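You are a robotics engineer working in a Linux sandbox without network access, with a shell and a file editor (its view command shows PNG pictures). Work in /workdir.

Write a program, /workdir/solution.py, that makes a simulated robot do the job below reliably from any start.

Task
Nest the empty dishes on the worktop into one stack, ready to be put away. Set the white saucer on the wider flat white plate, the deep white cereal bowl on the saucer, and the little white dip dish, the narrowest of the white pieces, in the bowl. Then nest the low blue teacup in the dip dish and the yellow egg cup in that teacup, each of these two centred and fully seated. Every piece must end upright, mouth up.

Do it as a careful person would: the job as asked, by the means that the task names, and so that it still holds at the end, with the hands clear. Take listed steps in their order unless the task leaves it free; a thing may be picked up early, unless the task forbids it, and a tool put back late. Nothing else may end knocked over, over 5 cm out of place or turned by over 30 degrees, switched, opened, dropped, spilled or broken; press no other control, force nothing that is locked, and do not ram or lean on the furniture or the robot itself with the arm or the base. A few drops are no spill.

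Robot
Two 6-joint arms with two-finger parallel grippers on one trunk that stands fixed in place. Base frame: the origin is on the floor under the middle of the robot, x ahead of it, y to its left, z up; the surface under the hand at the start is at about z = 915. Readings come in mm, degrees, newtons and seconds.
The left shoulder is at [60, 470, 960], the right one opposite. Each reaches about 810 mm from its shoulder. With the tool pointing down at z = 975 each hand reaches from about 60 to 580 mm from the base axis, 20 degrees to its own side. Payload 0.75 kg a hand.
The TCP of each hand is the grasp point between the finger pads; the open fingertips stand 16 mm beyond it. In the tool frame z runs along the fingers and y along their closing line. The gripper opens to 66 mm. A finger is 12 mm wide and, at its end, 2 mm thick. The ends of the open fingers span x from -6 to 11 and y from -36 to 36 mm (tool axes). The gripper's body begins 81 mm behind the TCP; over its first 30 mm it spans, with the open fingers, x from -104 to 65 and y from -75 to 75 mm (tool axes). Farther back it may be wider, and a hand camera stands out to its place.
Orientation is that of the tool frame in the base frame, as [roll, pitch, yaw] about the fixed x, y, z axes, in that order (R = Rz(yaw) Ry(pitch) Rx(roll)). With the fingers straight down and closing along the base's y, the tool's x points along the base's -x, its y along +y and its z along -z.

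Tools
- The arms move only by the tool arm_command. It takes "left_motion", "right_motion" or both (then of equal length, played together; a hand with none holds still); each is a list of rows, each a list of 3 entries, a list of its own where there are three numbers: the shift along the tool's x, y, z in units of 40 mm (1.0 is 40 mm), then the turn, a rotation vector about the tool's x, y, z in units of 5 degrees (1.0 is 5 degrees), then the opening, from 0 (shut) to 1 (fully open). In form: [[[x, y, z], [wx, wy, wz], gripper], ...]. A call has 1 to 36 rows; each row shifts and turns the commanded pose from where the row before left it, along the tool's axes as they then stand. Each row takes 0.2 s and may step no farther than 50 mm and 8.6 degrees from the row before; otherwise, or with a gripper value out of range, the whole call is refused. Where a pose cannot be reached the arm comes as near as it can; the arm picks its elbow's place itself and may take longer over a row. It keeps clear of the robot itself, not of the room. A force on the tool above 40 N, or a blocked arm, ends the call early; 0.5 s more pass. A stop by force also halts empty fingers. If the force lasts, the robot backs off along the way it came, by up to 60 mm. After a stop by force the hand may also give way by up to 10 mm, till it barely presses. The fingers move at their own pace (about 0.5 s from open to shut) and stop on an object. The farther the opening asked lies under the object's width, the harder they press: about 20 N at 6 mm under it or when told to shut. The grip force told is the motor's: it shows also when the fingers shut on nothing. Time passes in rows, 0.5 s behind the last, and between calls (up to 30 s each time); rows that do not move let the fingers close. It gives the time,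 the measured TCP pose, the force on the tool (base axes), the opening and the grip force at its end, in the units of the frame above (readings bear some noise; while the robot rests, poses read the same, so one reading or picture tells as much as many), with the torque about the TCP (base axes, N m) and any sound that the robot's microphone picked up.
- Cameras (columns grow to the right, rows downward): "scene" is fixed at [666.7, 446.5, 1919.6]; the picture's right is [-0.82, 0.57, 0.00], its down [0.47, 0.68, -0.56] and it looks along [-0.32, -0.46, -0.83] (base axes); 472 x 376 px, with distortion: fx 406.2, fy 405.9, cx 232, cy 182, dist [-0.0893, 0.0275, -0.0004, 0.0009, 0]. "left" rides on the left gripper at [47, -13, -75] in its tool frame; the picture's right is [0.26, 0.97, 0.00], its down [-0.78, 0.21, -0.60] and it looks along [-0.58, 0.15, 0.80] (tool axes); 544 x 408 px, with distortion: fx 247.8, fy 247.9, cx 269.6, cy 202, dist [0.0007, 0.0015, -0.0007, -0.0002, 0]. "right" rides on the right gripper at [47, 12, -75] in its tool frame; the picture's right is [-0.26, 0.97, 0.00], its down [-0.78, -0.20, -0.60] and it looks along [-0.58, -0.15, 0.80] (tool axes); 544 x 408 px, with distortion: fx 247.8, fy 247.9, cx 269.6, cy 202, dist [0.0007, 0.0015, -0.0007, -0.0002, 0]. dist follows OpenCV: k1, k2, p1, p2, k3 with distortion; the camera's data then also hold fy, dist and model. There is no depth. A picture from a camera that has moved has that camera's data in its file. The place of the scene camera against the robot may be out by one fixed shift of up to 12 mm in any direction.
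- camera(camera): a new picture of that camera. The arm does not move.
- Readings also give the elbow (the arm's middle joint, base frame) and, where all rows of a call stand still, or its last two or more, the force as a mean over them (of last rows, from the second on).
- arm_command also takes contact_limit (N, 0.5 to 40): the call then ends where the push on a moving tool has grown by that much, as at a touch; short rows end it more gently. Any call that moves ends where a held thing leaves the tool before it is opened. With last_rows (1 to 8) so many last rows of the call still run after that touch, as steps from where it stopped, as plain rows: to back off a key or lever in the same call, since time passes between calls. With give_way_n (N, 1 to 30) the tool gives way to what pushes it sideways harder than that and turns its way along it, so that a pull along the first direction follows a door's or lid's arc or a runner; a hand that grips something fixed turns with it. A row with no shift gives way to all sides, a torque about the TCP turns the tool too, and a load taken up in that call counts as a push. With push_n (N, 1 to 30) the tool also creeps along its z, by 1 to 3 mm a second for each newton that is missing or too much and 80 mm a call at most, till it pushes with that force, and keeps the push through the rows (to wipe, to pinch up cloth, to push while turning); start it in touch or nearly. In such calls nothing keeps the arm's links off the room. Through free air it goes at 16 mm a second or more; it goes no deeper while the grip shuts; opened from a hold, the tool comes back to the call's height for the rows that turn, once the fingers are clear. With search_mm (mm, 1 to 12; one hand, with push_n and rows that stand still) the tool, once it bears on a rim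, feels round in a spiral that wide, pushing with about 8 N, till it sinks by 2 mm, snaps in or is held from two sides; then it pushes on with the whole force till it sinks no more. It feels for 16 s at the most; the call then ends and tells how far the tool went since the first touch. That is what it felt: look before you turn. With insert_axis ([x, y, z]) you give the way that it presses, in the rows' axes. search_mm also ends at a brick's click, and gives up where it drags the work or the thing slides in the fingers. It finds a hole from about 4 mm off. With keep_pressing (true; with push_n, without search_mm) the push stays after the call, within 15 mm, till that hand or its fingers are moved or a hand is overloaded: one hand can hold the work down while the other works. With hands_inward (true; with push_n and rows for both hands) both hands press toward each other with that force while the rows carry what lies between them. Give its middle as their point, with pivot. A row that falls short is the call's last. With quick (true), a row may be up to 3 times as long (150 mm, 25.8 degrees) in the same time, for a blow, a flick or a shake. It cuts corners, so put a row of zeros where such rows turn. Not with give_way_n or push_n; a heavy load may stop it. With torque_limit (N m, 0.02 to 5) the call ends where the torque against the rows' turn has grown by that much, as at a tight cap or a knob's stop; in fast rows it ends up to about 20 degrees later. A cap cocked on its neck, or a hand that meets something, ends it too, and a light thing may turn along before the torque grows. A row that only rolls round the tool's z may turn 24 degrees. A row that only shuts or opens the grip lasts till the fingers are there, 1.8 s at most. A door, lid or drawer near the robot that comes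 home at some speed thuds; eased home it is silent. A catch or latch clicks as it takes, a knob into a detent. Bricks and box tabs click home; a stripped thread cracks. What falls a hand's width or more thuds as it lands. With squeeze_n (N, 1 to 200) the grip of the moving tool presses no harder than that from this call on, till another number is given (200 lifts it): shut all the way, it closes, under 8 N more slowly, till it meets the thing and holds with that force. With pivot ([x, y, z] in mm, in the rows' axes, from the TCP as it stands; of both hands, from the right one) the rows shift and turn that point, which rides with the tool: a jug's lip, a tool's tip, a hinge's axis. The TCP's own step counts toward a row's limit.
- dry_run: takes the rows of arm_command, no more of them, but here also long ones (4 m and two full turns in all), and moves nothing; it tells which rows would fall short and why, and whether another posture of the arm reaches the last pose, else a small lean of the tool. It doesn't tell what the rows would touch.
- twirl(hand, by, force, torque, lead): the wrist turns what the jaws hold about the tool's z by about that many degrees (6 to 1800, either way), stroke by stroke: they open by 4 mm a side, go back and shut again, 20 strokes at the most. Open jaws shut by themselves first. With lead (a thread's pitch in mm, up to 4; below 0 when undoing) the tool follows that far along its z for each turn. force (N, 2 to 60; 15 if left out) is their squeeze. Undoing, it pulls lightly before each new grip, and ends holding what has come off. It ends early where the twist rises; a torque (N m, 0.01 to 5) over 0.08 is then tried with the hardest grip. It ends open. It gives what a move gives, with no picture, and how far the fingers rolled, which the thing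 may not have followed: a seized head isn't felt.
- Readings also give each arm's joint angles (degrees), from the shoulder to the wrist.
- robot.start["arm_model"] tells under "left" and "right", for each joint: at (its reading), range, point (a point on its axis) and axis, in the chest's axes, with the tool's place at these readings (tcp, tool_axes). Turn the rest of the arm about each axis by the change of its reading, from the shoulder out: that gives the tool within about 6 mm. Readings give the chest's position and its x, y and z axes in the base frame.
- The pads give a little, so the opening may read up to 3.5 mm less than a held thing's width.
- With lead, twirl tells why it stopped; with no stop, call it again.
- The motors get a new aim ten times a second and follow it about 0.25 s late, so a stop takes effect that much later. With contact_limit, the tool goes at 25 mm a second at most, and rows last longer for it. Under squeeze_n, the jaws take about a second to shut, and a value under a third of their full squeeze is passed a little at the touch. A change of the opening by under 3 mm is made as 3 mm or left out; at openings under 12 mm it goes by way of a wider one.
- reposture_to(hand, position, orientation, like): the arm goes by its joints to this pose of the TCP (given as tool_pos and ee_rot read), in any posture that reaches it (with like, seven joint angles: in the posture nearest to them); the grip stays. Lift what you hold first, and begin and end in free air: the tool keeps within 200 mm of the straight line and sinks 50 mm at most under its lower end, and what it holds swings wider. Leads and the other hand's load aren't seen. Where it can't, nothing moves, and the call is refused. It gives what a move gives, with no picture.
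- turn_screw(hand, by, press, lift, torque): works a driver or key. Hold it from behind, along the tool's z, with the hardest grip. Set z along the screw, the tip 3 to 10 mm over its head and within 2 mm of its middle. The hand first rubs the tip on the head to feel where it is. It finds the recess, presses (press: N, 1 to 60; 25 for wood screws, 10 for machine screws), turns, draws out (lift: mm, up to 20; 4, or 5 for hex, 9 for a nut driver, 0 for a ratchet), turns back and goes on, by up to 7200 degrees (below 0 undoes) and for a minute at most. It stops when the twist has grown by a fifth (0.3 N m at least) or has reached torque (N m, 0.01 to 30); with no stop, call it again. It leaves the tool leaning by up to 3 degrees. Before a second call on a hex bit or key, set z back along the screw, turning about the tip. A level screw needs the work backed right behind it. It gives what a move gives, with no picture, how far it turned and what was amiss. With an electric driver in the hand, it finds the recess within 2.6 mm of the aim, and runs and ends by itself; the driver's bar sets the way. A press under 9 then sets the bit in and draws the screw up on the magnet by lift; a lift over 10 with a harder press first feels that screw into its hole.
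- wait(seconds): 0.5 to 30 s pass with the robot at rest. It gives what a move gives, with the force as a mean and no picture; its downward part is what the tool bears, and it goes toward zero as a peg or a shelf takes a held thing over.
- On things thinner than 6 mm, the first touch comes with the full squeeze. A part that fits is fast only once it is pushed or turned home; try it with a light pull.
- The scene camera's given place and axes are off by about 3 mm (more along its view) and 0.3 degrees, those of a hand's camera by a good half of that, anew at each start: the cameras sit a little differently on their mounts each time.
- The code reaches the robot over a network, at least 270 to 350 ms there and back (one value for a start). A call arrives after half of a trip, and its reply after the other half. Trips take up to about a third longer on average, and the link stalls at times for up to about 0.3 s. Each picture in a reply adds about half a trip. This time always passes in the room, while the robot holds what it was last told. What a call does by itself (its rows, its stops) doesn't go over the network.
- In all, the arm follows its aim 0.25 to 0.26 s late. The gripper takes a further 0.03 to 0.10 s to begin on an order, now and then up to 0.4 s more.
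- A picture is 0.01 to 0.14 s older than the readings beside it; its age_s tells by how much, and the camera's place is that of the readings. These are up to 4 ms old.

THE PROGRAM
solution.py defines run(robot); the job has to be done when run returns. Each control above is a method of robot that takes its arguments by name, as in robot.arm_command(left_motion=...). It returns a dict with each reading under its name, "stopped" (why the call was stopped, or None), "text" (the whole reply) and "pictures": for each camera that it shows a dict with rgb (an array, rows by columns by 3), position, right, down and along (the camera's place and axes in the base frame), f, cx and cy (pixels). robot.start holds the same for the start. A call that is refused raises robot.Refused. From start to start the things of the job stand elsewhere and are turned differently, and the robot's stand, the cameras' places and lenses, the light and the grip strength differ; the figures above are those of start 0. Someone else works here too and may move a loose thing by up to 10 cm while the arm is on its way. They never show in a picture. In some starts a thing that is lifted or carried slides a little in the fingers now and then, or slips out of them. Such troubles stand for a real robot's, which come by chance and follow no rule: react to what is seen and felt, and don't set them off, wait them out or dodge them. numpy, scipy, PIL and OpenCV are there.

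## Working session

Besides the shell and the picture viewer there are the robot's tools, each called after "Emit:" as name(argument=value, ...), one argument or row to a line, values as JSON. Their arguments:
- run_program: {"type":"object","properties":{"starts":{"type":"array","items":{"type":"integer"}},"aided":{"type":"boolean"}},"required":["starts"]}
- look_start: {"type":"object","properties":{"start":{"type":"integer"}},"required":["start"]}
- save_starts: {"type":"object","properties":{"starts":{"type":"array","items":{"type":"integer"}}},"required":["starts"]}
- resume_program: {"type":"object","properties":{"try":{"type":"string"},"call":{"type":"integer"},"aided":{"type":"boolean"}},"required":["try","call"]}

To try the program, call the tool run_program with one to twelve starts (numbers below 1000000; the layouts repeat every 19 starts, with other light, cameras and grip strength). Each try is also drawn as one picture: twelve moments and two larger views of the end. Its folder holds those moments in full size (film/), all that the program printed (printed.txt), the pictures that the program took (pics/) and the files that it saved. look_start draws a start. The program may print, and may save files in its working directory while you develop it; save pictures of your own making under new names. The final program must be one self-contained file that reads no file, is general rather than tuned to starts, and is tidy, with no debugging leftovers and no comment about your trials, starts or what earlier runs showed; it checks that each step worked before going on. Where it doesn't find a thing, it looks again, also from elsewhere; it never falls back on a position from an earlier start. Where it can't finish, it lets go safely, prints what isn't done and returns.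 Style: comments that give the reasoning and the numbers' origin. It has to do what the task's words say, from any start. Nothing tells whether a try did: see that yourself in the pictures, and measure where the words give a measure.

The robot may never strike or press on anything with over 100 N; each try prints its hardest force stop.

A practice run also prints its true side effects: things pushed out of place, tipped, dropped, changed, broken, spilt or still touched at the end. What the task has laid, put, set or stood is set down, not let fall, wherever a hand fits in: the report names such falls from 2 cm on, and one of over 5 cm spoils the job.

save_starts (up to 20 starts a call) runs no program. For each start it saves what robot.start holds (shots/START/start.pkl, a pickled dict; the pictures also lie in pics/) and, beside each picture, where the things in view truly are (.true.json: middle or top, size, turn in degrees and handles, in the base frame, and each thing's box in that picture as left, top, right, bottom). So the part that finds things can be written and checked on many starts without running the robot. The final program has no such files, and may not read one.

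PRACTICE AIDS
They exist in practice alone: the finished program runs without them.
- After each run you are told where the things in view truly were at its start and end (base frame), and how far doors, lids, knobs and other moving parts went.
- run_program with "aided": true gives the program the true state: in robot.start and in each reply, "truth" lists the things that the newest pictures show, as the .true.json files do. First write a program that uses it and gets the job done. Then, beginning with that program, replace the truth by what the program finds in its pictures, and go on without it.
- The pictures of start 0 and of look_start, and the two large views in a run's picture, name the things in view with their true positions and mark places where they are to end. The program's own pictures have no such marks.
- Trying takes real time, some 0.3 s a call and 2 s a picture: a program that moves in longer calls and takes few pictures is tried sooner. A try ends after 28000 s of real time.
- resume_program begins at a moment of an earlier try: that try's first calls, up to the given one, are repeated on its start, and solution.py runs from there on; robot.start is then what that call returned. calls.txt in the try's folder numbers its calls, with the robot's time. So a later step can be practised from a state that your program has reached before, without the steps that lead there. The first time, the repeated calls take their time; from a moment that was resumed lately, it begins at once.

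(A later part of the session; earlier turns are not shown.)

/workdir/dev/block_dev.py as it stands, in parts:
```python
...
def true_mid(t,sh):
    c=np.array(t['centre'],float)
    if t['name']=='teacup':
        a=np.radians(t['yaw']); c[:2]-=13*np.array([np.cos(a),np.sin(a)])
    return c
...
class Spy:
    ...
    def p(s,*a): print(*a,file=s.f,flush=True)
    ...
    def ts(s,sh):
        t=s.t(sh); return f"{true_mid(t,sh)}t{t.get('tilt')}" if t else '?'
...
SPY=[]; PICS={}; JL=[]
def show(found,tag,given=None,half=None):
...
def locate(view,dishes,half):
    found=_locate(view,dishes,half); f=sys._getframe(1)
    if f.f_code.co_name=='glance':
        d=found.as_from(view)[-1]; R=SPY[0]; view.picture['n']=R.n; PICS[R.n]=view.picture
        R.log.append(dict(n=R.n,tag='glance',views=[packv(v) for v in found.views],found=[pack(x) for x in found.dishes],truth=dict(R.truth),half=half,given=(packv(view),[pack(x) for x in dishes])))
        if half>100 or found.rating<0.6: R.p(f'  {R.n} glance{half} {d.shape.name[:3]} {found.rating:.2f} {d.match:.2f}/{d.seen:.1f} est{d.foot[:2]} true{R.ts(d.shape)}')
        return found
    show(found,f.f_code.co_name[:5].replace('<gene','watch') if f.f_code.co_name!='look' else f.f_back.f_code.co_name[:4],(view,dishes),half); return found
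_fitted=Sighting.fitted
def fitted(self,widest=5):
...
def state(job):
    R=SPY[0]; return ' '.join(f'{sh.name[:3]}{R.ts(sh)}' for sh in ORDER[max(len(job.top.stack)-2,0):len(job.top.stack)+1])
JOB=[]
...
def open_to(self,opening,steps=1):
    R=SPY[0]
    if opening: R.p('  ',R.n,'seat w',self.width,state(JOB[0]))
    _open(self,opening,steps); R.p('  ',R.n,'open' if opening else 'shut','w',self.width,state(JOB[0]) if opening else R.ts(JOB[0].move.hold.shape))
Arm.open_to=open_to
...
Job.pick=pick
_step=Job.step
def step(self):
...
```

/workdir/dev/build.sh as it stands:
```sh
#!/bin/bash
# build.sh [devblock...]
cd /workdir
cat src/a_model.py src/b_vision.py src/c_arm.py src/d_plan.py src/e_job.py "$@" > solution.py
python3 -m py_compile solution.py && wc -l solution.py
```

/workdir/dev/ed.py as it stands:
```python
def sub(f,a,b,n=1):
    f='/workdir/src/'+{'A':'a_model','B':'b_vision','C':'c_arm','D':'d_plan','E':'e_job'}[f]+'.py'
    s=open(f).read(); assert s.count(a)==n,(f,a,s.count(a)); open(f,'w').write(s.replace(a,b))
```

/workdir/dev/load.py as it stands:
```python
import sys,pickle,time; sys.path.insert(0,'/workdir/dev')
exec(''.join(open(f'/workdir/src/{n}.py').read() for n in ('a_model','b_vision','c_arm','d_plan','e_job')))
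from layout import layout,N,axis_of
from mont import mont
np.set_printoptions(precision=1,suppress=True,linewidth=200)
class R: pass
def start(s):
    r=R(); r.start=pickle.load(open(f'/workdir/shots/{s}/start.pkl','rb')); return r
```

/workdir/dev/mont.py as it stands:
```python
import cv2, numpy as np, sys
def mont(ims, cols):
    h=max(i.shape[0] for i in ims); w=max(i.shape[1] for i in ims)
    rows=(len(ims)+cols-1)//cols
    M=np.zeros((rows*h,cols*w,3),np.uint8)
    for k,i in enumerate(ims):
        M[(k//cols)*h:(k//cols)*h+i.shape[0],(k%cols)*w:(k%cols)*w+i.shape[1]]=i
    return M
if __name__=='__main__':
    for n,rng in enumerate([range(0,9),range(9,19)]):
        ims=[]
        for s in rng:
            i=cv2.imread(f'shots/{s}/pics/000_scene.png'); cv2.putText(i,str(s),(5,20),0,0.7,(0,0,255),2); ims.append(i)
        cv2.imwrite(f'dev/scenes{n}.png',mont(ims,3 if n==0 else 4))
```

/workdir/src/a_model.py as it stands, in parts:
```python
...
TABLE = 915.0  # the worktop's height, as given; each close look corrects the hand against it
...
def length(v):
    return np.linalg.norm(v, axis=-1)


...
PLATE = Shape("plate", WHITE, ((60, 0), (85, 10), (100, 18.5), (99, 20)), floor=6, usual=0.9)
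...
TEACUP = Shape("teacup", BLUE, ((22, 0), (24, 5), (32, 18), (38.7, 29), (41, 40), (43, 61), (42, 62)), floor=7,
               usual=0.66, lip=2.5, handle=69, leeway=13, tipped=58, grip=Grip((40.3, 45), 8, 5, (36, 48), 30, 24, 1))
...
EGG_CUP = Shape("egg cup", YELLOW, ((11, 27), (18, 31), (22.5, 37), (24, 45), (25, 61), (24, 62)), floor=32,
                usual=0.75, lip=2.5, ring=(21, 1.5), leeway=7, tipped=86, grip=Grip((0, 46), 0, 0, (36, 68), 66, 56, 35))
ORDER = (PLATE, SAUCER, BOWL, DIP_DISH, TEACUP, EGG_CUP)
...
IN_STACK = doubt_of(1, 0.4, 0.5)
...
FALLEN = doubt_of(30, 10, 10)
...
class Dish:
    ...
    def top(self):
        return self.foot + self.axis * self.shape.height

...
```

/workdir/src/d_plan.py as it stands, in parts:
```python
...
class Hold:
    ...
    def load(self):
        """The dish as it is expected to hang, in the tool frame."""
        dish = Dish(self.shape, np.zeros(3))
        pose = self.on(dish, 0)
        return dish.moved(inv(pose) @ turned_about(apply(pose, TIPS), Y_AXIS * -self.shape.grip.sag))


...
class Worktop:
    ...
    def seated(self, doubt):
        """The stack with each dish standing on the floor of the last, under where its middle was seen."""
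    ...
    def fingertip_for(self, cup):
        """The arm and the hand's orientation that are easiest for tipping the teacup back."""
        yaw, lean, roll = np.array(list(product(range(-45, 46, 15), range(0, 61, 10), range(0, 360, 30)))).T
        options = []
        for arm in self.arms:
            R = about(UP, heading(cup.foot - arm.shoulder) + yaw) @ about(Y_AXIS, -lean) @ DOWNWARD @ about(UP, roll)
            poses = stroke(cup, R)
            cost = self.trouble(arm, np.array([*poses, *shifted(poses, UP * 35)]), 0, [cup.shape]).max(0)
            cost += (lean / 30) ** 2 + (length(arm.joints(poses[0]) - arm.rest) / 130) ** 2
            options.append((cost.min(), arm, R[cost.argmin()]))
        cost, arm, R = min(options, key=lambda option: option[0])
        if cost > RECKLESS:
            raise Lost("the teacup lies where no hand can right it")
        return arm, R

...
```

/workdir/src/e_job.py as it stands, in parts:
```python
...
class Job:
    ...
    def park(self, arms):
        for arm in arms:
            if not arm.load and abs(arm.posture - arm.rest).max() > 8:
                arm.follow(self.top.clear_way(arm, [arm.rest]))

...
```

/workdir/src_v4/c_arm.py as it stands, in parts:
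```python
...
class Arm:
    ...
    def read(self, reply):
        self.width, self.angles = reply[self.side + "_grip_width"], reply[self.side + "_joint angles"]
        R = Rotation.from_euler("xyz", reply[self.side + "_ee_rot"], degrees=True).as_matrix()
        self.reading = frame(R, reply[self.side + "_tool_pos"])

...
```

```bash
cd /workdir; python3 - <<'E'
import sys; sys.path.insert(0,'dev')
from ed import sub
sub('D',"range(-45, 46, 15), range(0, 61, 10)","range(-45, 46, 15), range(0, 71, 10)")
s=open('dev/block_dev.py').read()
s=s.replace("m.spot,","m.goal and (m.goal.foot.round(),round(m.goal.tilt)),")
s=s.replace("""    show(found,f.f_code.co_name[:5].replace('<gene','watch') if f.f_code.co_name!='look' else f.f_back.f_code.co_name[:4],(view,dishes),half); return found
""","""    while f.f_code.co_name in('<genexpr>','best_of'): f=f.f_back
    if half>100 and dishes[0].shape.tipped and found.rating<0.6: return found
    show(found,f.f_code.co_name[:5].replace('nest','watch') if f.f_code.co_name!='look' else f.f_back.f_code.co_name[:4].replace('face','pick'),(view,dishes),half); return found
""")
s=s.replace("state(JOB[0]) if opening else R.ts(JOB[0].move.hold.shape)","state(JOB[0]) if opening else R.ts(JOB[0].move.hold.shape)")
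s=s.replace("_step=Job.step","""_tip=Job.tip_back
def tip_back(self,cup):
    SPY[0].p('PLAN',SPY[0].n,'tip back',SPY[0].ts(TEACUP)); _tip(self,cup); SPY[0].p('  ',SPY[0].n,'out',SPY[0].ts(TEACUP))
Job.tip_back=tip_back
_step=Job.step""")
open('dev/block_dev.py','w').write(s)
E
cat > dev/block_resume.py <<'E'

# ---- resume: rebuild the job's state from the truth
_Spy_init=Spy.__init__
def spy_init(s,robot):
    _Spy_init(s,robot)
    print('resume keys',[k for k in robot.start if k in('arm_model','pictures','truth','chest position','left_tool_pos')],list(robot.start.get('pictures',{})))
    st=dict(pickle.load(open('/workdir/shots/0/start.pkl','rb'))) if 'arm_model' not in robot.start else dict(robot.start)
    st.update({k:v for k,v in s.wait(seconds=0.5).items() if k!='pictures'})
    st['pictures']={c:s.camera(camera=c)['pictures'][c] for c in('left','right','scene')}
    s.start=st
Spy.__init__=spy_init
_init2=Job.__init__
def init2(self,robot):
    _init2(self,robot); top=self.top; R=SPY[0]
    self.park(self.arms); R.camera(camera='scene')
    P=true_mid(R.t(PLATE),PLATE)
    for sh in ORDER:
        t=R.t(sh); m=true_mid(t,sh) if t else P
        d=Dish(sh,np.r_[m[:2],TABLE])
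        if length((m-P)[:2])<30 and top.next is sh: top.stack.append(d)
        else: top.loose[sh]=replace(d,doubt=FALLEN); self.unsure.append(sh)
    top.stack=top.seated(IN_STACK); self.unsure.insert(0,PLATE); top.places.append(top.stack[0]); top.handle=R.t(TEACUP)['yaw']
    top.places+=[Dish(EGG_CUP,np.array([620.,-250,TABLE]))]
Job.__init__=init2
E
dev/build.sh dev/block_dev.py dev/block_resume.py; sed -n '170,180p' runs/017_start66/calls.txt | cut -c1-150; sed -n '210,218p' runs/017_start63/calls.txt | cut -c1-150
```

```text
1702 solution.py
170 398.9 s arm_command
171 402.4 s arm_command
172 403.7 s wait
173 404.8 s reposture_to
174 406.1 s arm_command
175 408.1 s arm_command
176 411.0 s arm_command
177 414.7 s arm_command
178 415.0 s camera
179 419.6 s arm_command
180 420.7 s reposture_to
210 495.3 s arm_command
211 496.6 s wait
212 497.7 s reposture_to
213 498.9 s arm_command
214 500.1 s arm_command
215 502.9 s arm_command
216 506.6 s arm_command
217 506.9 s camera
218 511.2 s arm_command
```

Emit:
resume_program(
  try="017_start66",
  call=176,
  aided=true,
)

```text
start 66: the program ran to its end; ended at 881 s after 188 calls; force stops 0; side effects: none; picture: runs/018_start66/film.png
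truly, at the start (base frame, mm): saucer middle [326.0, 157.0, 925.0], turned -6.0 degrees; side plate middle [480.0, -180.0, 925.0], turned -90.0 degrees; cereal bowl middle [400.0, -392.0, 949.0], turned 15.0 degrees; dip dish middle [604.0, -377.0, 930.0], turned -13.0 degrees; teacup middle [560.0, 16.0, 946.0], turned 142.0 degrees; egg cup middle [771.0, -242.0, 946.0], turned 21.0 degrees; dish brush middle [580.0, 480.0, 935.0], turned 88.0 degrees
truly, at the end (base frame, mm): saucer middle [475.0, -178.0, 931.0], turned -36.0 degrees; side plate middle [473.0, -182.0, 925.0], turned -90.0 degrees; cereal bowl middle [476.0, -178.0, 961.0], turned 21.0 degrees; dip dish middle [477.0, -177.0, 950.0], turned -17.0 degrees; teacup middle [471.0, -172.0, 976.0], turned 137.0 degrees; egg cup middle [480.0, -181.0, 983.0], turned 43.0 degrees; dish brush middle [580.0, 480.0, 935.0], turned 88.0 degrees
truly, parts that move: kettle lid turns from 0 (shut) to 82 (open) degrees: -0 at the start, -0 to -0 on the way, -0 at the end; kettle switch turns from 0 (shut) to 14 (open) degrees: 0 at the start, 0 to 0 on the way, 0 at the end; left base cupboard door turns from 0 (shut) to 108 (open) degrees: 0 at the start, 0 to 0 on the way, 0 at the end; spray bottle trigger turns from 0 (shut) to 20 (open) degrees: -0 at the start, -0 to -0 on the way, -0 at the end
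resume keys ['left_tool_pos', 'chest position', 'truth', 'pictures', 'arm_model'] []
The egg cup does not sit well.
Setback: the egg cup is not where it was
The egg cup does not sit well.
All six dishes are nested.
```

```bash
cd /workdir; sed -E 's/ +/ /g; s/\. / /g; s/\.\]/]/g' runs/018_start66/trace.txt | cut -c1-190
```

```text
 10 exam dip 0.99/0.5 1.07/0.4 1.16/0.9 0.94/0.9 t0.5 rel[ 6 -3.3 -11.1] err[ 1 0.7 -1.1] T1
 12 exam tea 0.27/1.0 t0.0 est[363.8 -29.4] true[362.8 -37.5 944 ]t58
 12 exam tea 0.79/1.0 t58.1 est[364.1 -29.7] true[362.8 -37.5 944 ]t58
 12 exam tea 0.78/1.0 t58.8 est[368.7 -32.6] true[362.8 -37.5 944 ]t58
 14 exam egg 0.94/1.0 t0.0 est[ 784.3 -235.1] true[ 771 -242 946]t0
STACK 0.30 0.11 0.62 | [ 473 -182 925]t0 [ 475 -178 931]t0 [ 476 -177 961]t0 [ 481 -181 951]t1
PLAN 16 tip back [362.8 -37.5 944 ]t58
 18 pick tea 0.86/0.7 t58.0 est[363 -30.8] true[362.8 -37.5 944 ]t58
 22 out [354.9 -74.5 946 ]t0
 24 exam tea 0.86/1.0 t0.0 est[355.1 -79.3] true[354.9 -74.5 946 ]t0
STACK 0.30 0.11 0.62 | [ 473 -182 925]t0 [ 475 -178 931]t0 [ 476 -177 961]t0 [ 481 -181 951]t1
PLAN 26 teacup right pitch -12 side -1 bearings 270 270 cost 0.7 None handle 130
 28 pick tea 0.91/1.0 t0.0 est[352.2 -72.6] true[354.9 -74.5 946 ]t0
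 30 pick tea 1.03/0.9 t0.0 est[352.5 -75.1] true[354.9 -74.5 946 ]t0
 34 shut w 3.1 [355 -74.4 946 ]t0
 35 lifted w 3.1 [ 354 -77.4 1055 ]t0
 42 exam tea 0.79/0.4 1.01/0.2 1.25/0.6 0.99/0.6 1.09/0.9 t0.8 rel[ 4.3 -0.6 106.4] err[-1.7 0.7 1.4] T1
 45 exam tea 0.89/0.6 1.06/0.4 1.18/0.7 0.86/0.7 1.00/0.9 t1.2 rel[ 5.1 1.5 106 ] err[-1.9 2.8 2 ] T1
 45 BOTH tea 0.84/0.5 1.05/0.3 1.21/0.7 0.92/0.6 1.04/0.9 t1.2 rel[ 5.1 0.2 105.8] err[-1.9 1.5 1.8] T1
 49 watch tea 0.83/0.6 1.10/0.4 1.19/0.7 0.92/0.6 1.02/0.9 t0.2 rel[ 0.4 -3.3 83.7] err[-0.6 2.1 0.7] T1
 53 watch tea 0.82/0.6 1.07/0.4 1.22/0.7 1.07/0.4 0.94/0.8 t0.8 rel[ 3.8 -1.8 52.9] err[-1.2 1.6 -0.1] T0
 57 watch tea 0.77/0.6 1.02/0.4 1.12/0.7 0.69/0.2 0.93/0.6 t0.8 rel[ 2.5 -2.3 29.3] err[-0.6 1 -0.7] T1
 58 seat w 3.1 bow[ 476 -177 961]t0 dip[ 481 -180 951]t2 tea[ 484 -184.4 977 ]t1
 60 open w 24.1 bow[ 476 -177 961]t0 dip[ 481 -180 950]t0 tea[ 484.2 -184.2 977 ]t3
 61 out bow[ 476 -177 961]t0 dip[ 481 -180 950]t0 tea[ 484.2 -184.2 977 ]t3
 65 exam tea 0.91/0.6 1.06/0.4 1.13/0.9 1.06/0.1 0.82/0.8 t4.5 rel[-0.2 -4.6 22.7] err[-3.4 -0.4 -4.3] T3
 67 exam tea 0.76/0.5 1.10/0.2 1.04/0.6 0.00/0.0 0.97/0.7 t2.4 rel[ 1.4 -5.9 24.1] err[-1.8 -1.7 -2.9] T3
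 67 BOTH tea 0.83/0.5 1.06/0.3 1.08/0.7 1.03/0.1 0.85/0.8 t4.2 rel[ 0.2 -4.1 22 ] err[-3 0.1 -5 ] T3
STACK 0.30 0.15 0.57 0.45 | [ 473 -182 925]t0 [ 475 -178 931]t0 [ 476 -177 961]t0 [ 481 -180 950]t0 [ 484.2 -184.2 977 ]t3
PLAN 69 egg cup right pitch -68 side 1 bearings 120 140 cost 18.1 (array([ 470., -345., 915]), 0) handle 130
 71 pick egg 0.65/0.9 t0.0 est[ 768.1 -248.6] true[ 771 -242 946]t0
 73 pick egg 0.86/0.9 t0.0 est[ 768.9 -243.7] true[ 771 -242 946]t0
 78 shut w 44.5 [ 770 -242 946]t0
 79 lifted w 44.5 [ 770 -241 971]t0
 80 glance30 tea 0.59 0.22/0.5 est[ 477.2 -180.8] true[ 484.2 -184.2 977 ]t3
 85 seat w 44.5 dip[ 481 -180 950]t0 tea[ 484.2 -184.2 977 ]t3 egg[ 474 -344 949]t1
 87 open w 55.4 dip[ 481 -180 950]t0 tea[ 484.2 -184.2 977 ]t3 egg[ 475 -344 946]t0
 88 out dip[ 481 -180 950]t0 tea[ 484.2 -184.2 977 ]t3 egg[ 475 -344 946]t0
 91 exam egg 0.91/1.0 t0.0 est[ 489.4 -341.8] true[ 475 -344 946]t0
STACK 0.30 0.15 0.57 0.45 | [ 473 -182 925]t0 [ 475 -178 931]t0 [ 476 -177 961]t0 [ 481 -180 950]t0 [ 484.2 -184.2 977 ]t3
PLAN 93 egg cup right pitch -24 side 1 bearings 120 120 cost 0.8 None handle 130
 95 pick egg 0.81/0.9 t0.0 est[ 479.7 -341.1] true[ 475 -344 946]t0
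 97 pick egg 1.06/1.0 t0.0 est[ 480.3 -340.7] true[ 475 -344 946]t0
 101 shut w 45.4 [ 475 -343 946]t0
 102 lifted w 44.8 [ 476 -344 1036]t2
 106 exam egg 0.90/0.5 1.01/0.4 1.13/0.8 0.94/0.2 0.69/0.6 1.02/0.4 t5.3 rel[ -3.1 -10.4 94 ] err[ 3.1 -4.6 -3 ] T6
 108 exam egg 0.89/0.4 1.06/0.2 1.00/0.7 0.89/0.1 0.70/0.7 1.06/0.5 t6.1 rel[ 4 -11.2 92.1] err[10.2 -5.4 -4.9] T6
 108 BOTH egg 0.88/0.5 1.00/0.3 1.06/0.7 0.90/0.2 0.73/0.6 0.98/0.4 t5.8 rel[-4.6 -6.9 99 ] err[ 1.6 -1.1 2 ] T6
 111 watch egg 0.78/0.4 1.02/0.2 1.09/0.5 0.91/0.1 0.82/0.4 1.03/0.4 t0.3 rel[-1.6 2.3 68.2] err[2.6 0.1 1.2] T2
 115 watch egg 0.72/0.4 0.98/0.2 1.08/0.5 0.58/0.1 0.44/0.3 0.78/0.2 t0.1 rel[-1 0.8 34 ] err[ 3.2 -0.4 1 ] T2
 118 watch egg 0.74/0.4 1.08/0.2 1.19/0.4 0.60/0.1 0.30/0.1 0.07/0.1 t0.0 rel[-2.1 5.3 12.7] err[3.1 4.1 1.7] T2
 119 seat w 44.2 dip[ 479 -181 950]t0 tea[ 482 -184.4 976 ]t3 egg[ 481 -182 985]t2
 121 open w 56.0 dip[ 477 -178 951]t2 tea[ 480.2 -181.2 977 ]t2 egg[ 480 -181 983]t2
 122 out dip[ 476 -177 950]t0 tea[ 479 -180.4 976 ]t3 egg[ 479 -181 983]t3
 126 exam egg 0.83/0.5 1.08/0.3 1.13/0.8 0.68/0.1 0.62/0.6 0.79/0.6 t8.7 rel[ 0.9 -7.8 5.1] err[ 0.9 -7.2 -1.9] T3
 128 exam egg 0.78/0.6 1.00/0.2 1.08/0.7 0.25/0.0 0.54/0.5 0.65/0.7 t7.3 rel[-4.2 -1.3 5 ] err[-4.1 -0.7 -2 ] T3
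 128 BOTH egg 0.81/0.5 1.05/0.2 1.10/0.8 0.59/0.1 0.49/0.5 0.70/0.6 t8.9 rel[-3.9 -3 6.4] err[-3.9 -2.4 -0.6] T3
## 128 The egg cup does not sit well.
STACK 0.37 0.09 0.57 0.19 | [ 473 -182 925]t0 [ 475 -178 931]t0 [ 476 -177 961]t0 [ 476 -177 950]t0 [ 479 -180.4 976 ]t3
PLAN 130 egg cup right pitch -36 side 1 bearings 120 120 cost 1.4 None handle 130
 132 pick egg 0.71/0.2 0.81/0.0 0.82/0.6 0.42/0.1 0.04/0.3 0.73/0.4 t8.8 rel[-4.5 -2.4 6.6] err[-4.5 -1.8 -0.4] T3
 134 pick egg 0.28/0.1 0.00/0.0 0.76/0.4 0.28/0.1 0.05/0.3 0.81/0.4 t8.7 rel[-5.5 -2.7 6.5] err[-5.4 -2 -0.5] T3
## 134 Setback: the egg cup is not where it was
 135 seat w 66.1 dip[ 476 -177 950]t0 tea[ 479 -180.4 976 ]t3 egg[ 479 -181 983]t3
 138 open w 66.1 dip[ 476 -177 950]t0 tea[ 479 -180.4 976 ]t3 egg[ 479 -181 983]t3
 139 out dip[ 476 -177 950]t0 tea[ 479 -180.4 976 ]t3 egg[ 479 -181 983]t3
 141 exam egg 0.81/0.5 1.13/0.3 1.13/0.8 0.44/0.1 0.66/0.6 0.76/0.6 t9.1 rel[ 0.3 -3.8 1.2] err[ 0.3 -3.2 -5.8] T3
 143 exam egg 0.73/0.5 0.99/0.2 1.10/0.7 0.24/0.0 0.47/0.5 0.65/0.7 t7.1 rel[-5.1 1.2 2.1] err[-5.1 1.8 -4.9] T3
 143 BOTH egg 0.77/0.5 1.04/0.2 1.11/0.7 0.78/0.0 0.45/0.5 0.68/0.6 t9.2 rel[-4.6 -2.1 5.8] err[-4.6 -1.5 -1.2] T3
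## 143 The egg cup does not sit well.
STACK 0.37 0.10 0.57 0.19 | [ 473 -182 925]t0 [ 475 -178 931]t0 [ 476 -177 961]t0 [ 476 -177 950]t0 [ 479 -180.4 976 ]t3
PLAN 145 egg cup right pitch -24 side -1 bearings 300 300 cost 1.4 None handle 130
 147 pick egg 0.71/0.2 0.13/0.0 0.97/0.6 0.80/0.2 0.22/0.4 0.51/0.4 t9.2 rel[-5.7 -2.3 5.8] err[-5.7 -1.6 -1.2] T3
 149 pick egg 0.40/0.1 0.00/0.0 1.02/0.5 0.79/0.2 0.15/0.4 0.61/0.4 t9.1 rel[-4.9 -1.7 5.9] err[-4.9 -1 -1.1] T3
 154 shut w 46.8 [ 479 -181 983]t3
 155 lifted w 46.8 [ 477 -181 1071]t4
 162 exam egg 0.73/0.5 1.11/0.4 1.16/0.7 0.37/0.2 0.30/0.6 0.96/0.6 t8.8 rel[-1.1 -1.7 94.7] err[-3.9 -1.9 -1.3] T9
 165 exam egg 0.87/0.5 1.07/0.2 0.96/0.7 0.59/0.1 0.56/0.6 1.05/0.6 t10.8 rel[ 8.3 -3.8 93.9] err[ 6.5 -3 -4.1] T9
 165 BOTH egg 0.80/0.5 1.07/0.3 1.06/0.7 0.60/0.1 0.75/0.6 0.93/0.6 t10.8 rel[ 2 -0.9 99.7] err[ 0.2 -0.1 1.7] T9
 167 watch egg 0.82/0.5 1.00/0.2 1.05/0.5 0.14/0.1 0.91/0.2 0.95/0.4 t0.0 rel[-3.3 4.9 69.9] err[-3.1 1.7 4.9] T3
 171 watch egg 0.83/0.5 0.99/0.2 1.07/0.6 0.14/0.0 0.89/0.3 0.99/0.5 t0.1 rel[-0.7 0.9 70.5] err[-3.5 1.7 4.5] T2
 173 watch egg 0.82/0.5 0.99/0.2 1.14/0.6 0.09/0.0 0.73/0.1 0.46/0.2 t0.2 rel[ 1.5 3 36 ] err[-1.3 2.9 4 ] T2
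 177 watch egg 0.77/0.5 1.07/0.2 1.15/0.4 0.04/0.0 0.22/0.1 0.04/0.0 t0.1 rel[-2.4 3.6 12.3] err[-2.1 2.6 4.3] T2
 178 seat w 46.8 dip[ 477 -177 950]t0 tea[ 481.4 -181 976 ]t4 egg[ 481 -180 984]t3
 180 open w 56.3 dip[ 477 -177 951]t1 tea[ 480.4 -181 976 ]t3 egg[ 480 -181 983]t3
 181 out dip[ 477 -177 950]t0 tea[ 480.5 -180.9 976 ]t3 egg[ 480 -181 983]t3
 185 exam egg 0.85/0.5 1.11/0.2 1.14/0.8 0.50/0.0 0.66/0.5 0.80/0.6 t3.0 rel[ 1.6 -4.4 7.5] err[ 2.1 -4.2 0.5] T3
 187 exam egg 0.97/0.5 1.03/0.2 1.11/0.7 0.78/0.1 0.81/0.7 0.70/0.6 t6.0 rel[ 0.9 -4.9 5.6] err[ 1.4 -4.8 -1.4] T3
 187 BOTH egg 0.91/0.5 1.08/0.2 1.12/0.7 0.77/0.1 0.79/0.6 0.69/0.6 t8.5 rel[-0.5 -6.3 6.2] err[-0 -6.2 -0.8] T3
STACK 0.35 0.10 0.57 0.50 1.33 | [ 473 -182 925]t0 [ 475 -178 931]t0 [ 476 -178 961]t0 [ 477 -177 950]t0 [ 480.5 -180.9 976 ]t3 [ 480 -181 983]t3
## 188 All six dishes are nested.
calls 188 real 911 cpu 42
```

```bash
cd /workdir; ls runs/018_start66/ | head -80 | tr '\n' ' '; cat dev/sheet.py; cd runs/018_start66; python3 ../../dev/sheet.py 2 1.6 fit067_tea.jpg fit106_egg.jpg fit126_egg.jpg fit128_egg.jpg
```

```text
calls.txt film film.png fit010_dip.jpg fit012_tea.jpg fit014_egg.jpg fit018_tea.jpg fit024_tea.jpg fit028_tea.jpg fit030_tea.jpg fit042_tea.jpg fit045_tea.jpg fit049_tea.jpg fit053_tea.jpg fit057_tea.jpg fit065_tea.jpg fit067_tea.jpg fit071_egg.jpg fit073_egg.jpg fit091_egg.jpg fit095_egg.jpg fit097_egg.jpg fit106_egg.jpg fit108_egg.jpg fit111_egg.jpg fit115_egg.jpg fit118_egg.jpg fit126_egg.jpg fit128_egg.jpg fit132_egg.jpg fit134_egg.jpg fit141_egg.jpg fit143_egg.jpg fit147_egg.jpg fit149_egg.jpg fit162_egg.jpg fit165_egg.jpg fit167_egg.jpg fit171_egg.jpg fit173_egg.jpg fit177_egg.jpg fit185_egg.jpg fit187_egg.jpg joints.pkl log.pkl pics printed.txt solution.py trace.txt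 import sys,glob,cv2,os
sys.path.insert(0,'/workdir/dev')
from mont import mont
# usage: sheet.py cols scale files...
ims=[]
for f in sys.argv[3:]:
    i=cv2.imread(f); i=cv2.resize(i,None,fx=float(sys.argv[2]),fy=float(sys.argv[2]),interpolation=cv2.INTER_AREA); cv2.putText(i,os.path.basename(f)[:-4],(5,15),0,0.5,(0,0,255),1); ims.append(i)
cv2.imwrite('/workdir/dev/v.png',mont(ims,int(sys.argv[1])))
```

View /workdir/dev/v.png

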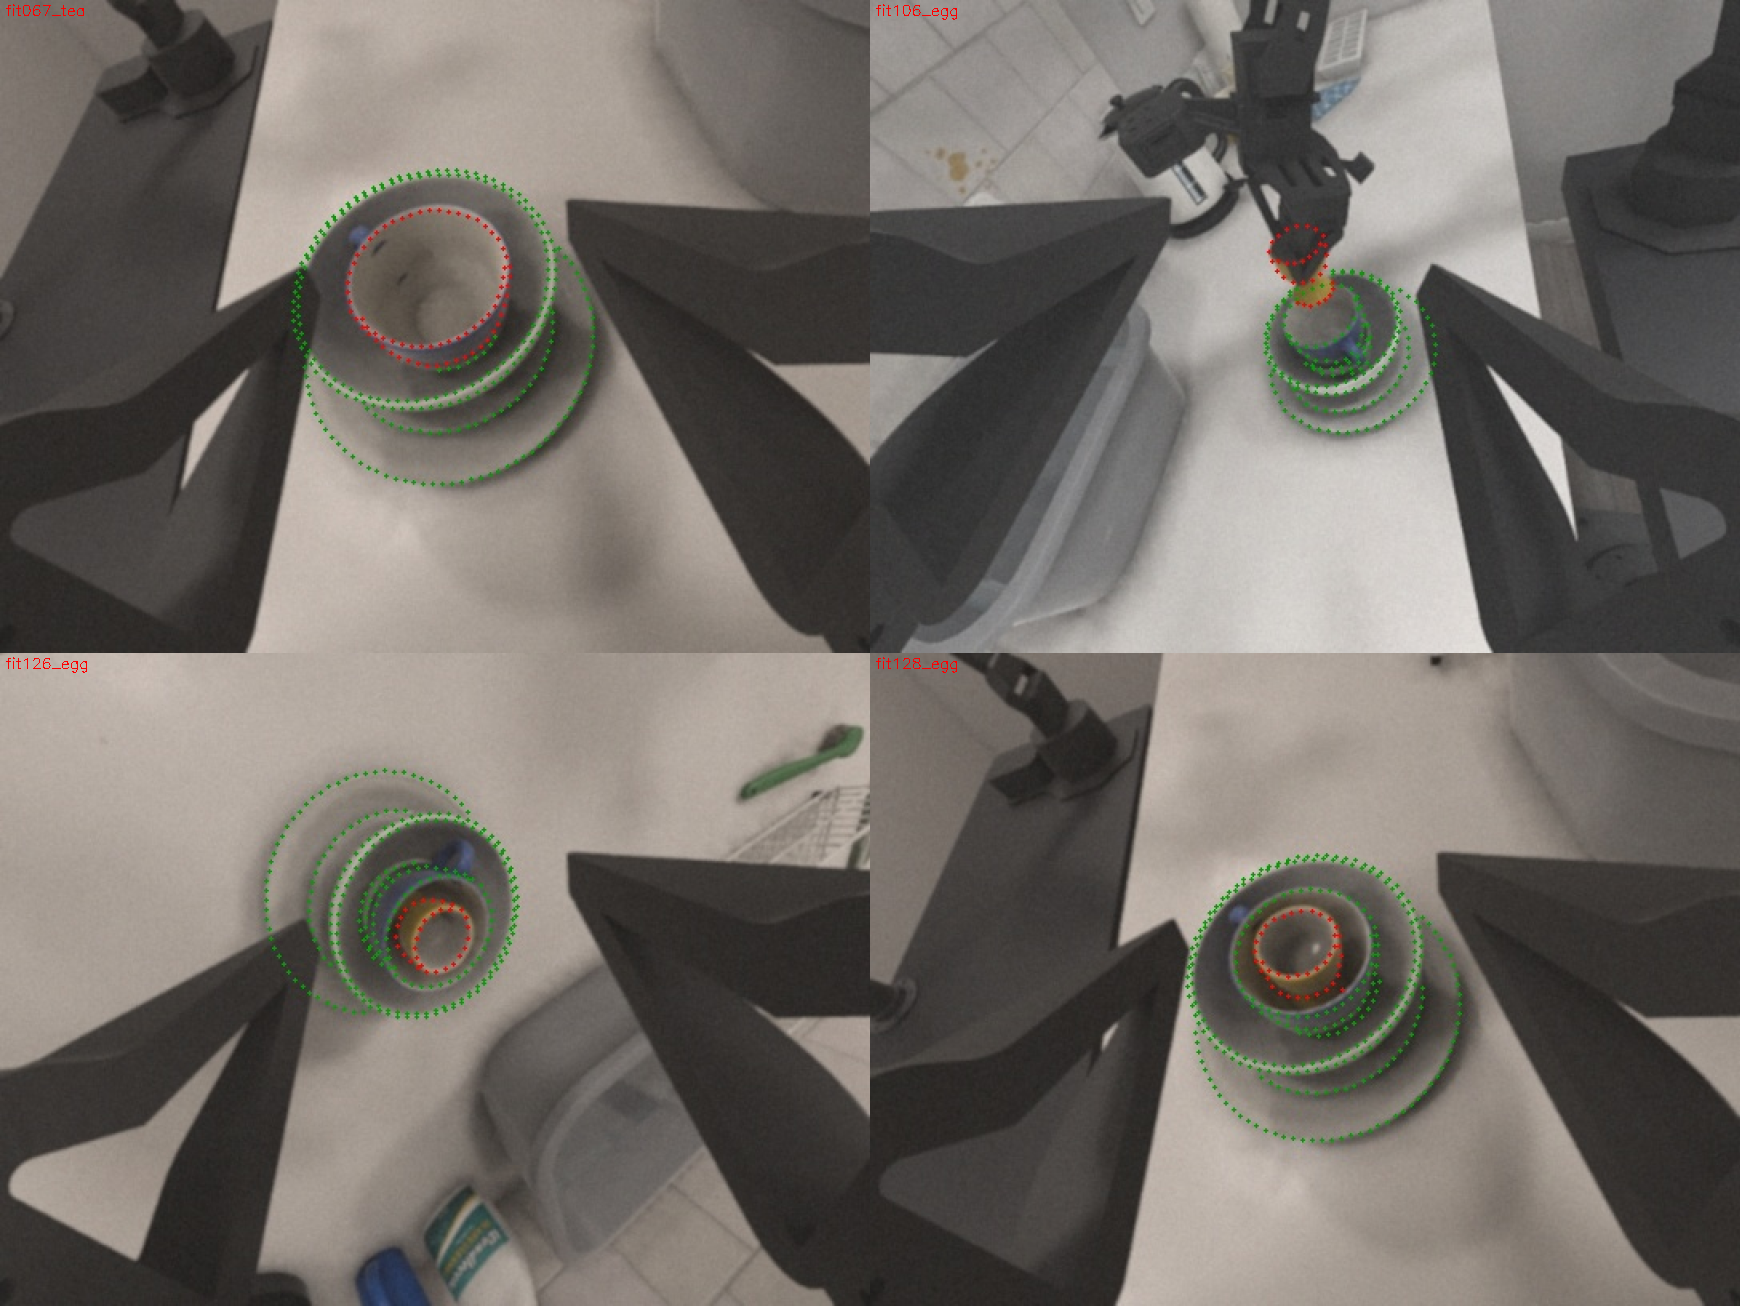

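```bash
cd /workdir/dev; cat tseat.py replay.py; timeout 500 python3 tseat.py 017 2>&1 | tail -40
```

```text
import pickle,numpy as np,glob,sys
np.set_printoptions(precision=1,suppress=True)
for r in sorted(glob.glob('/workdir/runs/%s_*'%sys.argv[1])):
    try: log,P=pickle.load(open(r+'/log.pkl','rb'))
    except Exception as e: continue
    E=[e for e in log if e['found'][-1]['name']=='teacup' and len(e['found'])==5 and e['tag']!='glance' and 'teacup' in e['truth']]
    if not E: continue
    print(r[-7:])
    b0=np.array(E[0]['truth']['cereal bowl']['centre']); last=None
    for e in E:
        t=e['truth']; c=t['teacup']; a=np.radians(c['yaw']); h=np.array([np.cos(a),np.sin(a)]); R=np.array([h,[-h[1],h[0]]])
        ax=np.array(c['centre'][:2])-13*h; b=np.array(t['cereal bowl']['centre']); d=np.array(t['dip dish']['centre'])
        if c['centre'][2]>1010 or e['n']==last or np.linalg.norm(ax-b[:2])>40: continue
        last=e['n']
        print('   ',e['n'],e['tag'],'z',c['centre'][2],'t',c.get('tilt'),'cup-bowl',R@(ax-b[:2]),'cup-dip',R@(ax-d[:2]),'dip-bowl',R@(d-b)[:2],'bowl moved',R@(b-b0)[:2])
        if e['tag']=='exam': break
from load import *
def unpack(d): return Dish({s.name:s for s in ORDER}[d['name']],d['foot'],d['axis'],d['doubt'],d['match'],d['seen'])
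NAME={'plate':'side plate','bowl':'cereal bowl'}
def true_mid(truth,sh):
    t=truth.get(NAME.get(sh.name,sh.name))
    if t is None: return np.full(3,np.nan)
    c=np.array(t['centre'],float)
    if t['name']=='teacup':
        a=np.radians(t['yaw']); c[:2]-=13*np.array([np.cos(a),np.sin(a)])
    return c
class Run:
    def __init__(s,name):
        s.name=name; s.no=int(name.split('start')[1]); s.log,s.P=pickle.load(open(f'/workdir/runs/{name}/log.pkl','rb'))
    def pic(s,n):
        p=dict(s.P[n]); p['rgb']=cv2.imdecode(p['rgb'],1); return p
    def view(s,v):
        w=View(s.pic(v['n']),v['scale']); w.pose,w.pivot,w.doubt=v['pose'],v['pivot'],v['doubt']; return w
def draw(found,name):
    view=found.views[-1]; D=found.dishes; im=view.picture['rgb'][:,:,::-1].copy()
    for x in D:
        for u in (view.project(view.edges(x,D,6*view.scale)[0])+.5)/view.scale-.5: cv2.circle(im,tuple(np.rint(u).astype(int).tolist()),1,(0,0,255) if x is D[-1] else (0,160,0),-1)
    cv2.imwrite(name,im)
    169 exam z 976.0 t 3 cup-bowl [-7.8  1.4] cup-dip [-5.  1.] dip-bowl [-2.8  0.4] bowl moved [0. 0.]
start64
    183 watch z 1002.0 t 1 cup-bowl [-0.6  4.1] cup-dip [-1.7  1.2] dip-bowl [1.1 3. ] bowl moved [0. 0.]
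    185 watch z 980.0 t 1 cup-bowl [-1.4  4.8] cup-dip [-2.5  1.8] dip-bowl [1.1 3. ] bowl moved [0. 0.]
    192 exam z 977.0 t 4 cup-bowl [-3.4  3.7] cup-dip [-4.5  0.7] dip-bowl [1.2 2.9] bowl moved [0. 0.]
start65
    176 watch z 1004.0 t 8 cup-bowl [-8.6 -6.7] cup-dip [0.  0.1] dip-bowl [-8.7 -6.8] bowl moved [0. 0.]
    180 watch z 981.0 t 6 cup-bowl [-11.4  -6.1] cup-dip [-2.7  0.7] dip-bowl [-8.7 -6.8] bowl moved [0. 0.]
    184 watch z 983.0 t 5 cup-bowl [-9.8 -8.6] cup-dip [-1.1 -1.8] dip-bowl [-8.7 -6.8] bowl moved [0. 0.]
    191 exam z 977.0 t 4 cup-bowl [-8.7 -3.3] cup-dip [-4.9  0.2] dip-bowl [-3.8 -3.4] bowl moved [0. 0.]
start66
start68
    217 watch z 1001.0 t 1 cup-bowl [ 1.7 -6.6] cup-dip [-2.4 -2.3] dip-bowl [ 4.2 -4.3] bowl moved [0. 0.]
    220 watch z 980.0 t 1 cup-bowl [-1.1 -6.6] cup-dip [-3.9 -3.7] dip-bowl [ 2.8 -2.9] bowl moved [ 2.1 -0.7]
    224 watch z 980.0 t 0 cup-bowl [-0.2  1.2] cup-dip [-4.4  4.1] dip-bowl [ 4.2 -2.9] bowl moved [ 5.6 -1.5]
    231 exam z 977.0 t 6 cup-bowl [-2.4 -0.7] cup-dip [-6.6  2.1] dip-bowl [ 4.2 -2.8] bowl moved [ 6.4 -0.7]
start69
    182 watch z 1000.0 t 1 cup-bowl [-0.2  7.5] cup-dip [-2.2 -2.3] dip-bowl [2.1 9.8] bowl moved [0. 0.]
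    184 watch z 982.0 t 2 cup-bowl [-1.3  6.7] cup-dip [-3.4 -3.1] dip-bowl [2.1 9.8] bowl moved [0. 0.]
    191 exam z 977.0 t 3 cup-bowl [-6.   4.9] cup-dip [-5.8  0.8] dip-bowl [-0.3  4.1] bowl moved [0.2 1. ]
start72
    181 watch z 1002.0 t 1 cup-bowl [ 2.8 -3.4] cup-dip [-2.7 -0.9] dip-bowl [ 5.5 -2.5] bowl moved [0. 0.]
    185 watch z 981.0 t 1 cup-bowl [ 0.6 -3.1] cup-dip [-5.  -0.6] dip-bowl [ 5.5 -2.5] bowl moved [ 3.  -0.8]
    188 watch z 982.0 t 2 cup-bowl [-3.  -3.1] cup-dip [-8.6 -0.6] dip-bowl [ 5.5 -2.5] bowl moved [ 3.  -0.8]
    192 watch z 985.0 t 3 cup-bowl [-1.1 -5.6] cup-dip [-6.6 -3.1] dip-bowl [ 5.5 -2.5] bowl moved [ 3.  -0.8]
    199 exam z 977.0 t 4 cup-bowl [ 0. -4.] cup-dip [-5.5 -1.4] dip-bowl [ 5.5 -2.5] bowl moved [ 3.  -0.8]
start73
    166 watch z 1003.0 t 1 cup-bowl [ 3.4 -4.4] cup-dip [ 0.5 -3.6] dip-bowl [ 2.9 -0.8] bowl moved [0. 0.]
    170 watch z 979.0 t 2 cup-bowl [-0.4 -3.4] cup-dip [-4.3 -2.3] dip-bowl [ 3.9 -1. ] bowl moved [ 4.1 -0.1]
    174 watch z 981.0 t 1 cup-bowl [-3.9 -4.5] cup-dip [-6.8 -3.7] dip-bowl [ 2.9 -0.8] bowl moved [ 9.2 -0.4]
    178 watch z 982.0 t 1 cup-bowl [-0.4 -3.4] cup-dip [-4.3 -2.3] dip-bowl [ 3.9 -1. ] bowl moved [12.1 -1.2]
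    185 exam z 977.0 t 5 cup-bowl [-1.6 -3.9] cup-dip [-4.5 -3.1] dip-bowl [ 2.9 -0.7] bowl moved [12.1 -1. ]
start74
    176 watch z 1002.0 t 1 cup-bowl [-10.    0.1] cup-dip [-2.9 -1.6] dip-bowl [-7.1  1.8] bowl moved [0. 0.]
    179 watch z 980.0 t 0 cup-bowl [-8.   1.2] cup-dip [-1.  -0.6] dip-bowl [-7.1  1.8] bowl moved [0. 0.]
    186 exam z 977.0 t 4 cup-bowl [-10.    0.1] cup-dip [-5.  -0.9] dip-bowl [-5.   0.9] bowl moved [0. 0.]
start75
    209 watch z 1003.0 t 1 cup-bowl [-1.9  0.8] cup-dip [-2.3 -3.1] dip-bowl [0.4 4. ] bowl moved [0. 0.]
    211 watch z 979.0 t 1 cup-bowl [-1.7  1.8] cup-dip [-2.2 -2.1] dip-bowl [0.4 4. ] bowl moved [0. 0.]
    219 exam z 976.0 t 4 cup-bowl [-3.7  2. ] cup-dip [-5.  -0.8] dip-bowl [1.3 2.9] bowl moved [0. 0.]
```

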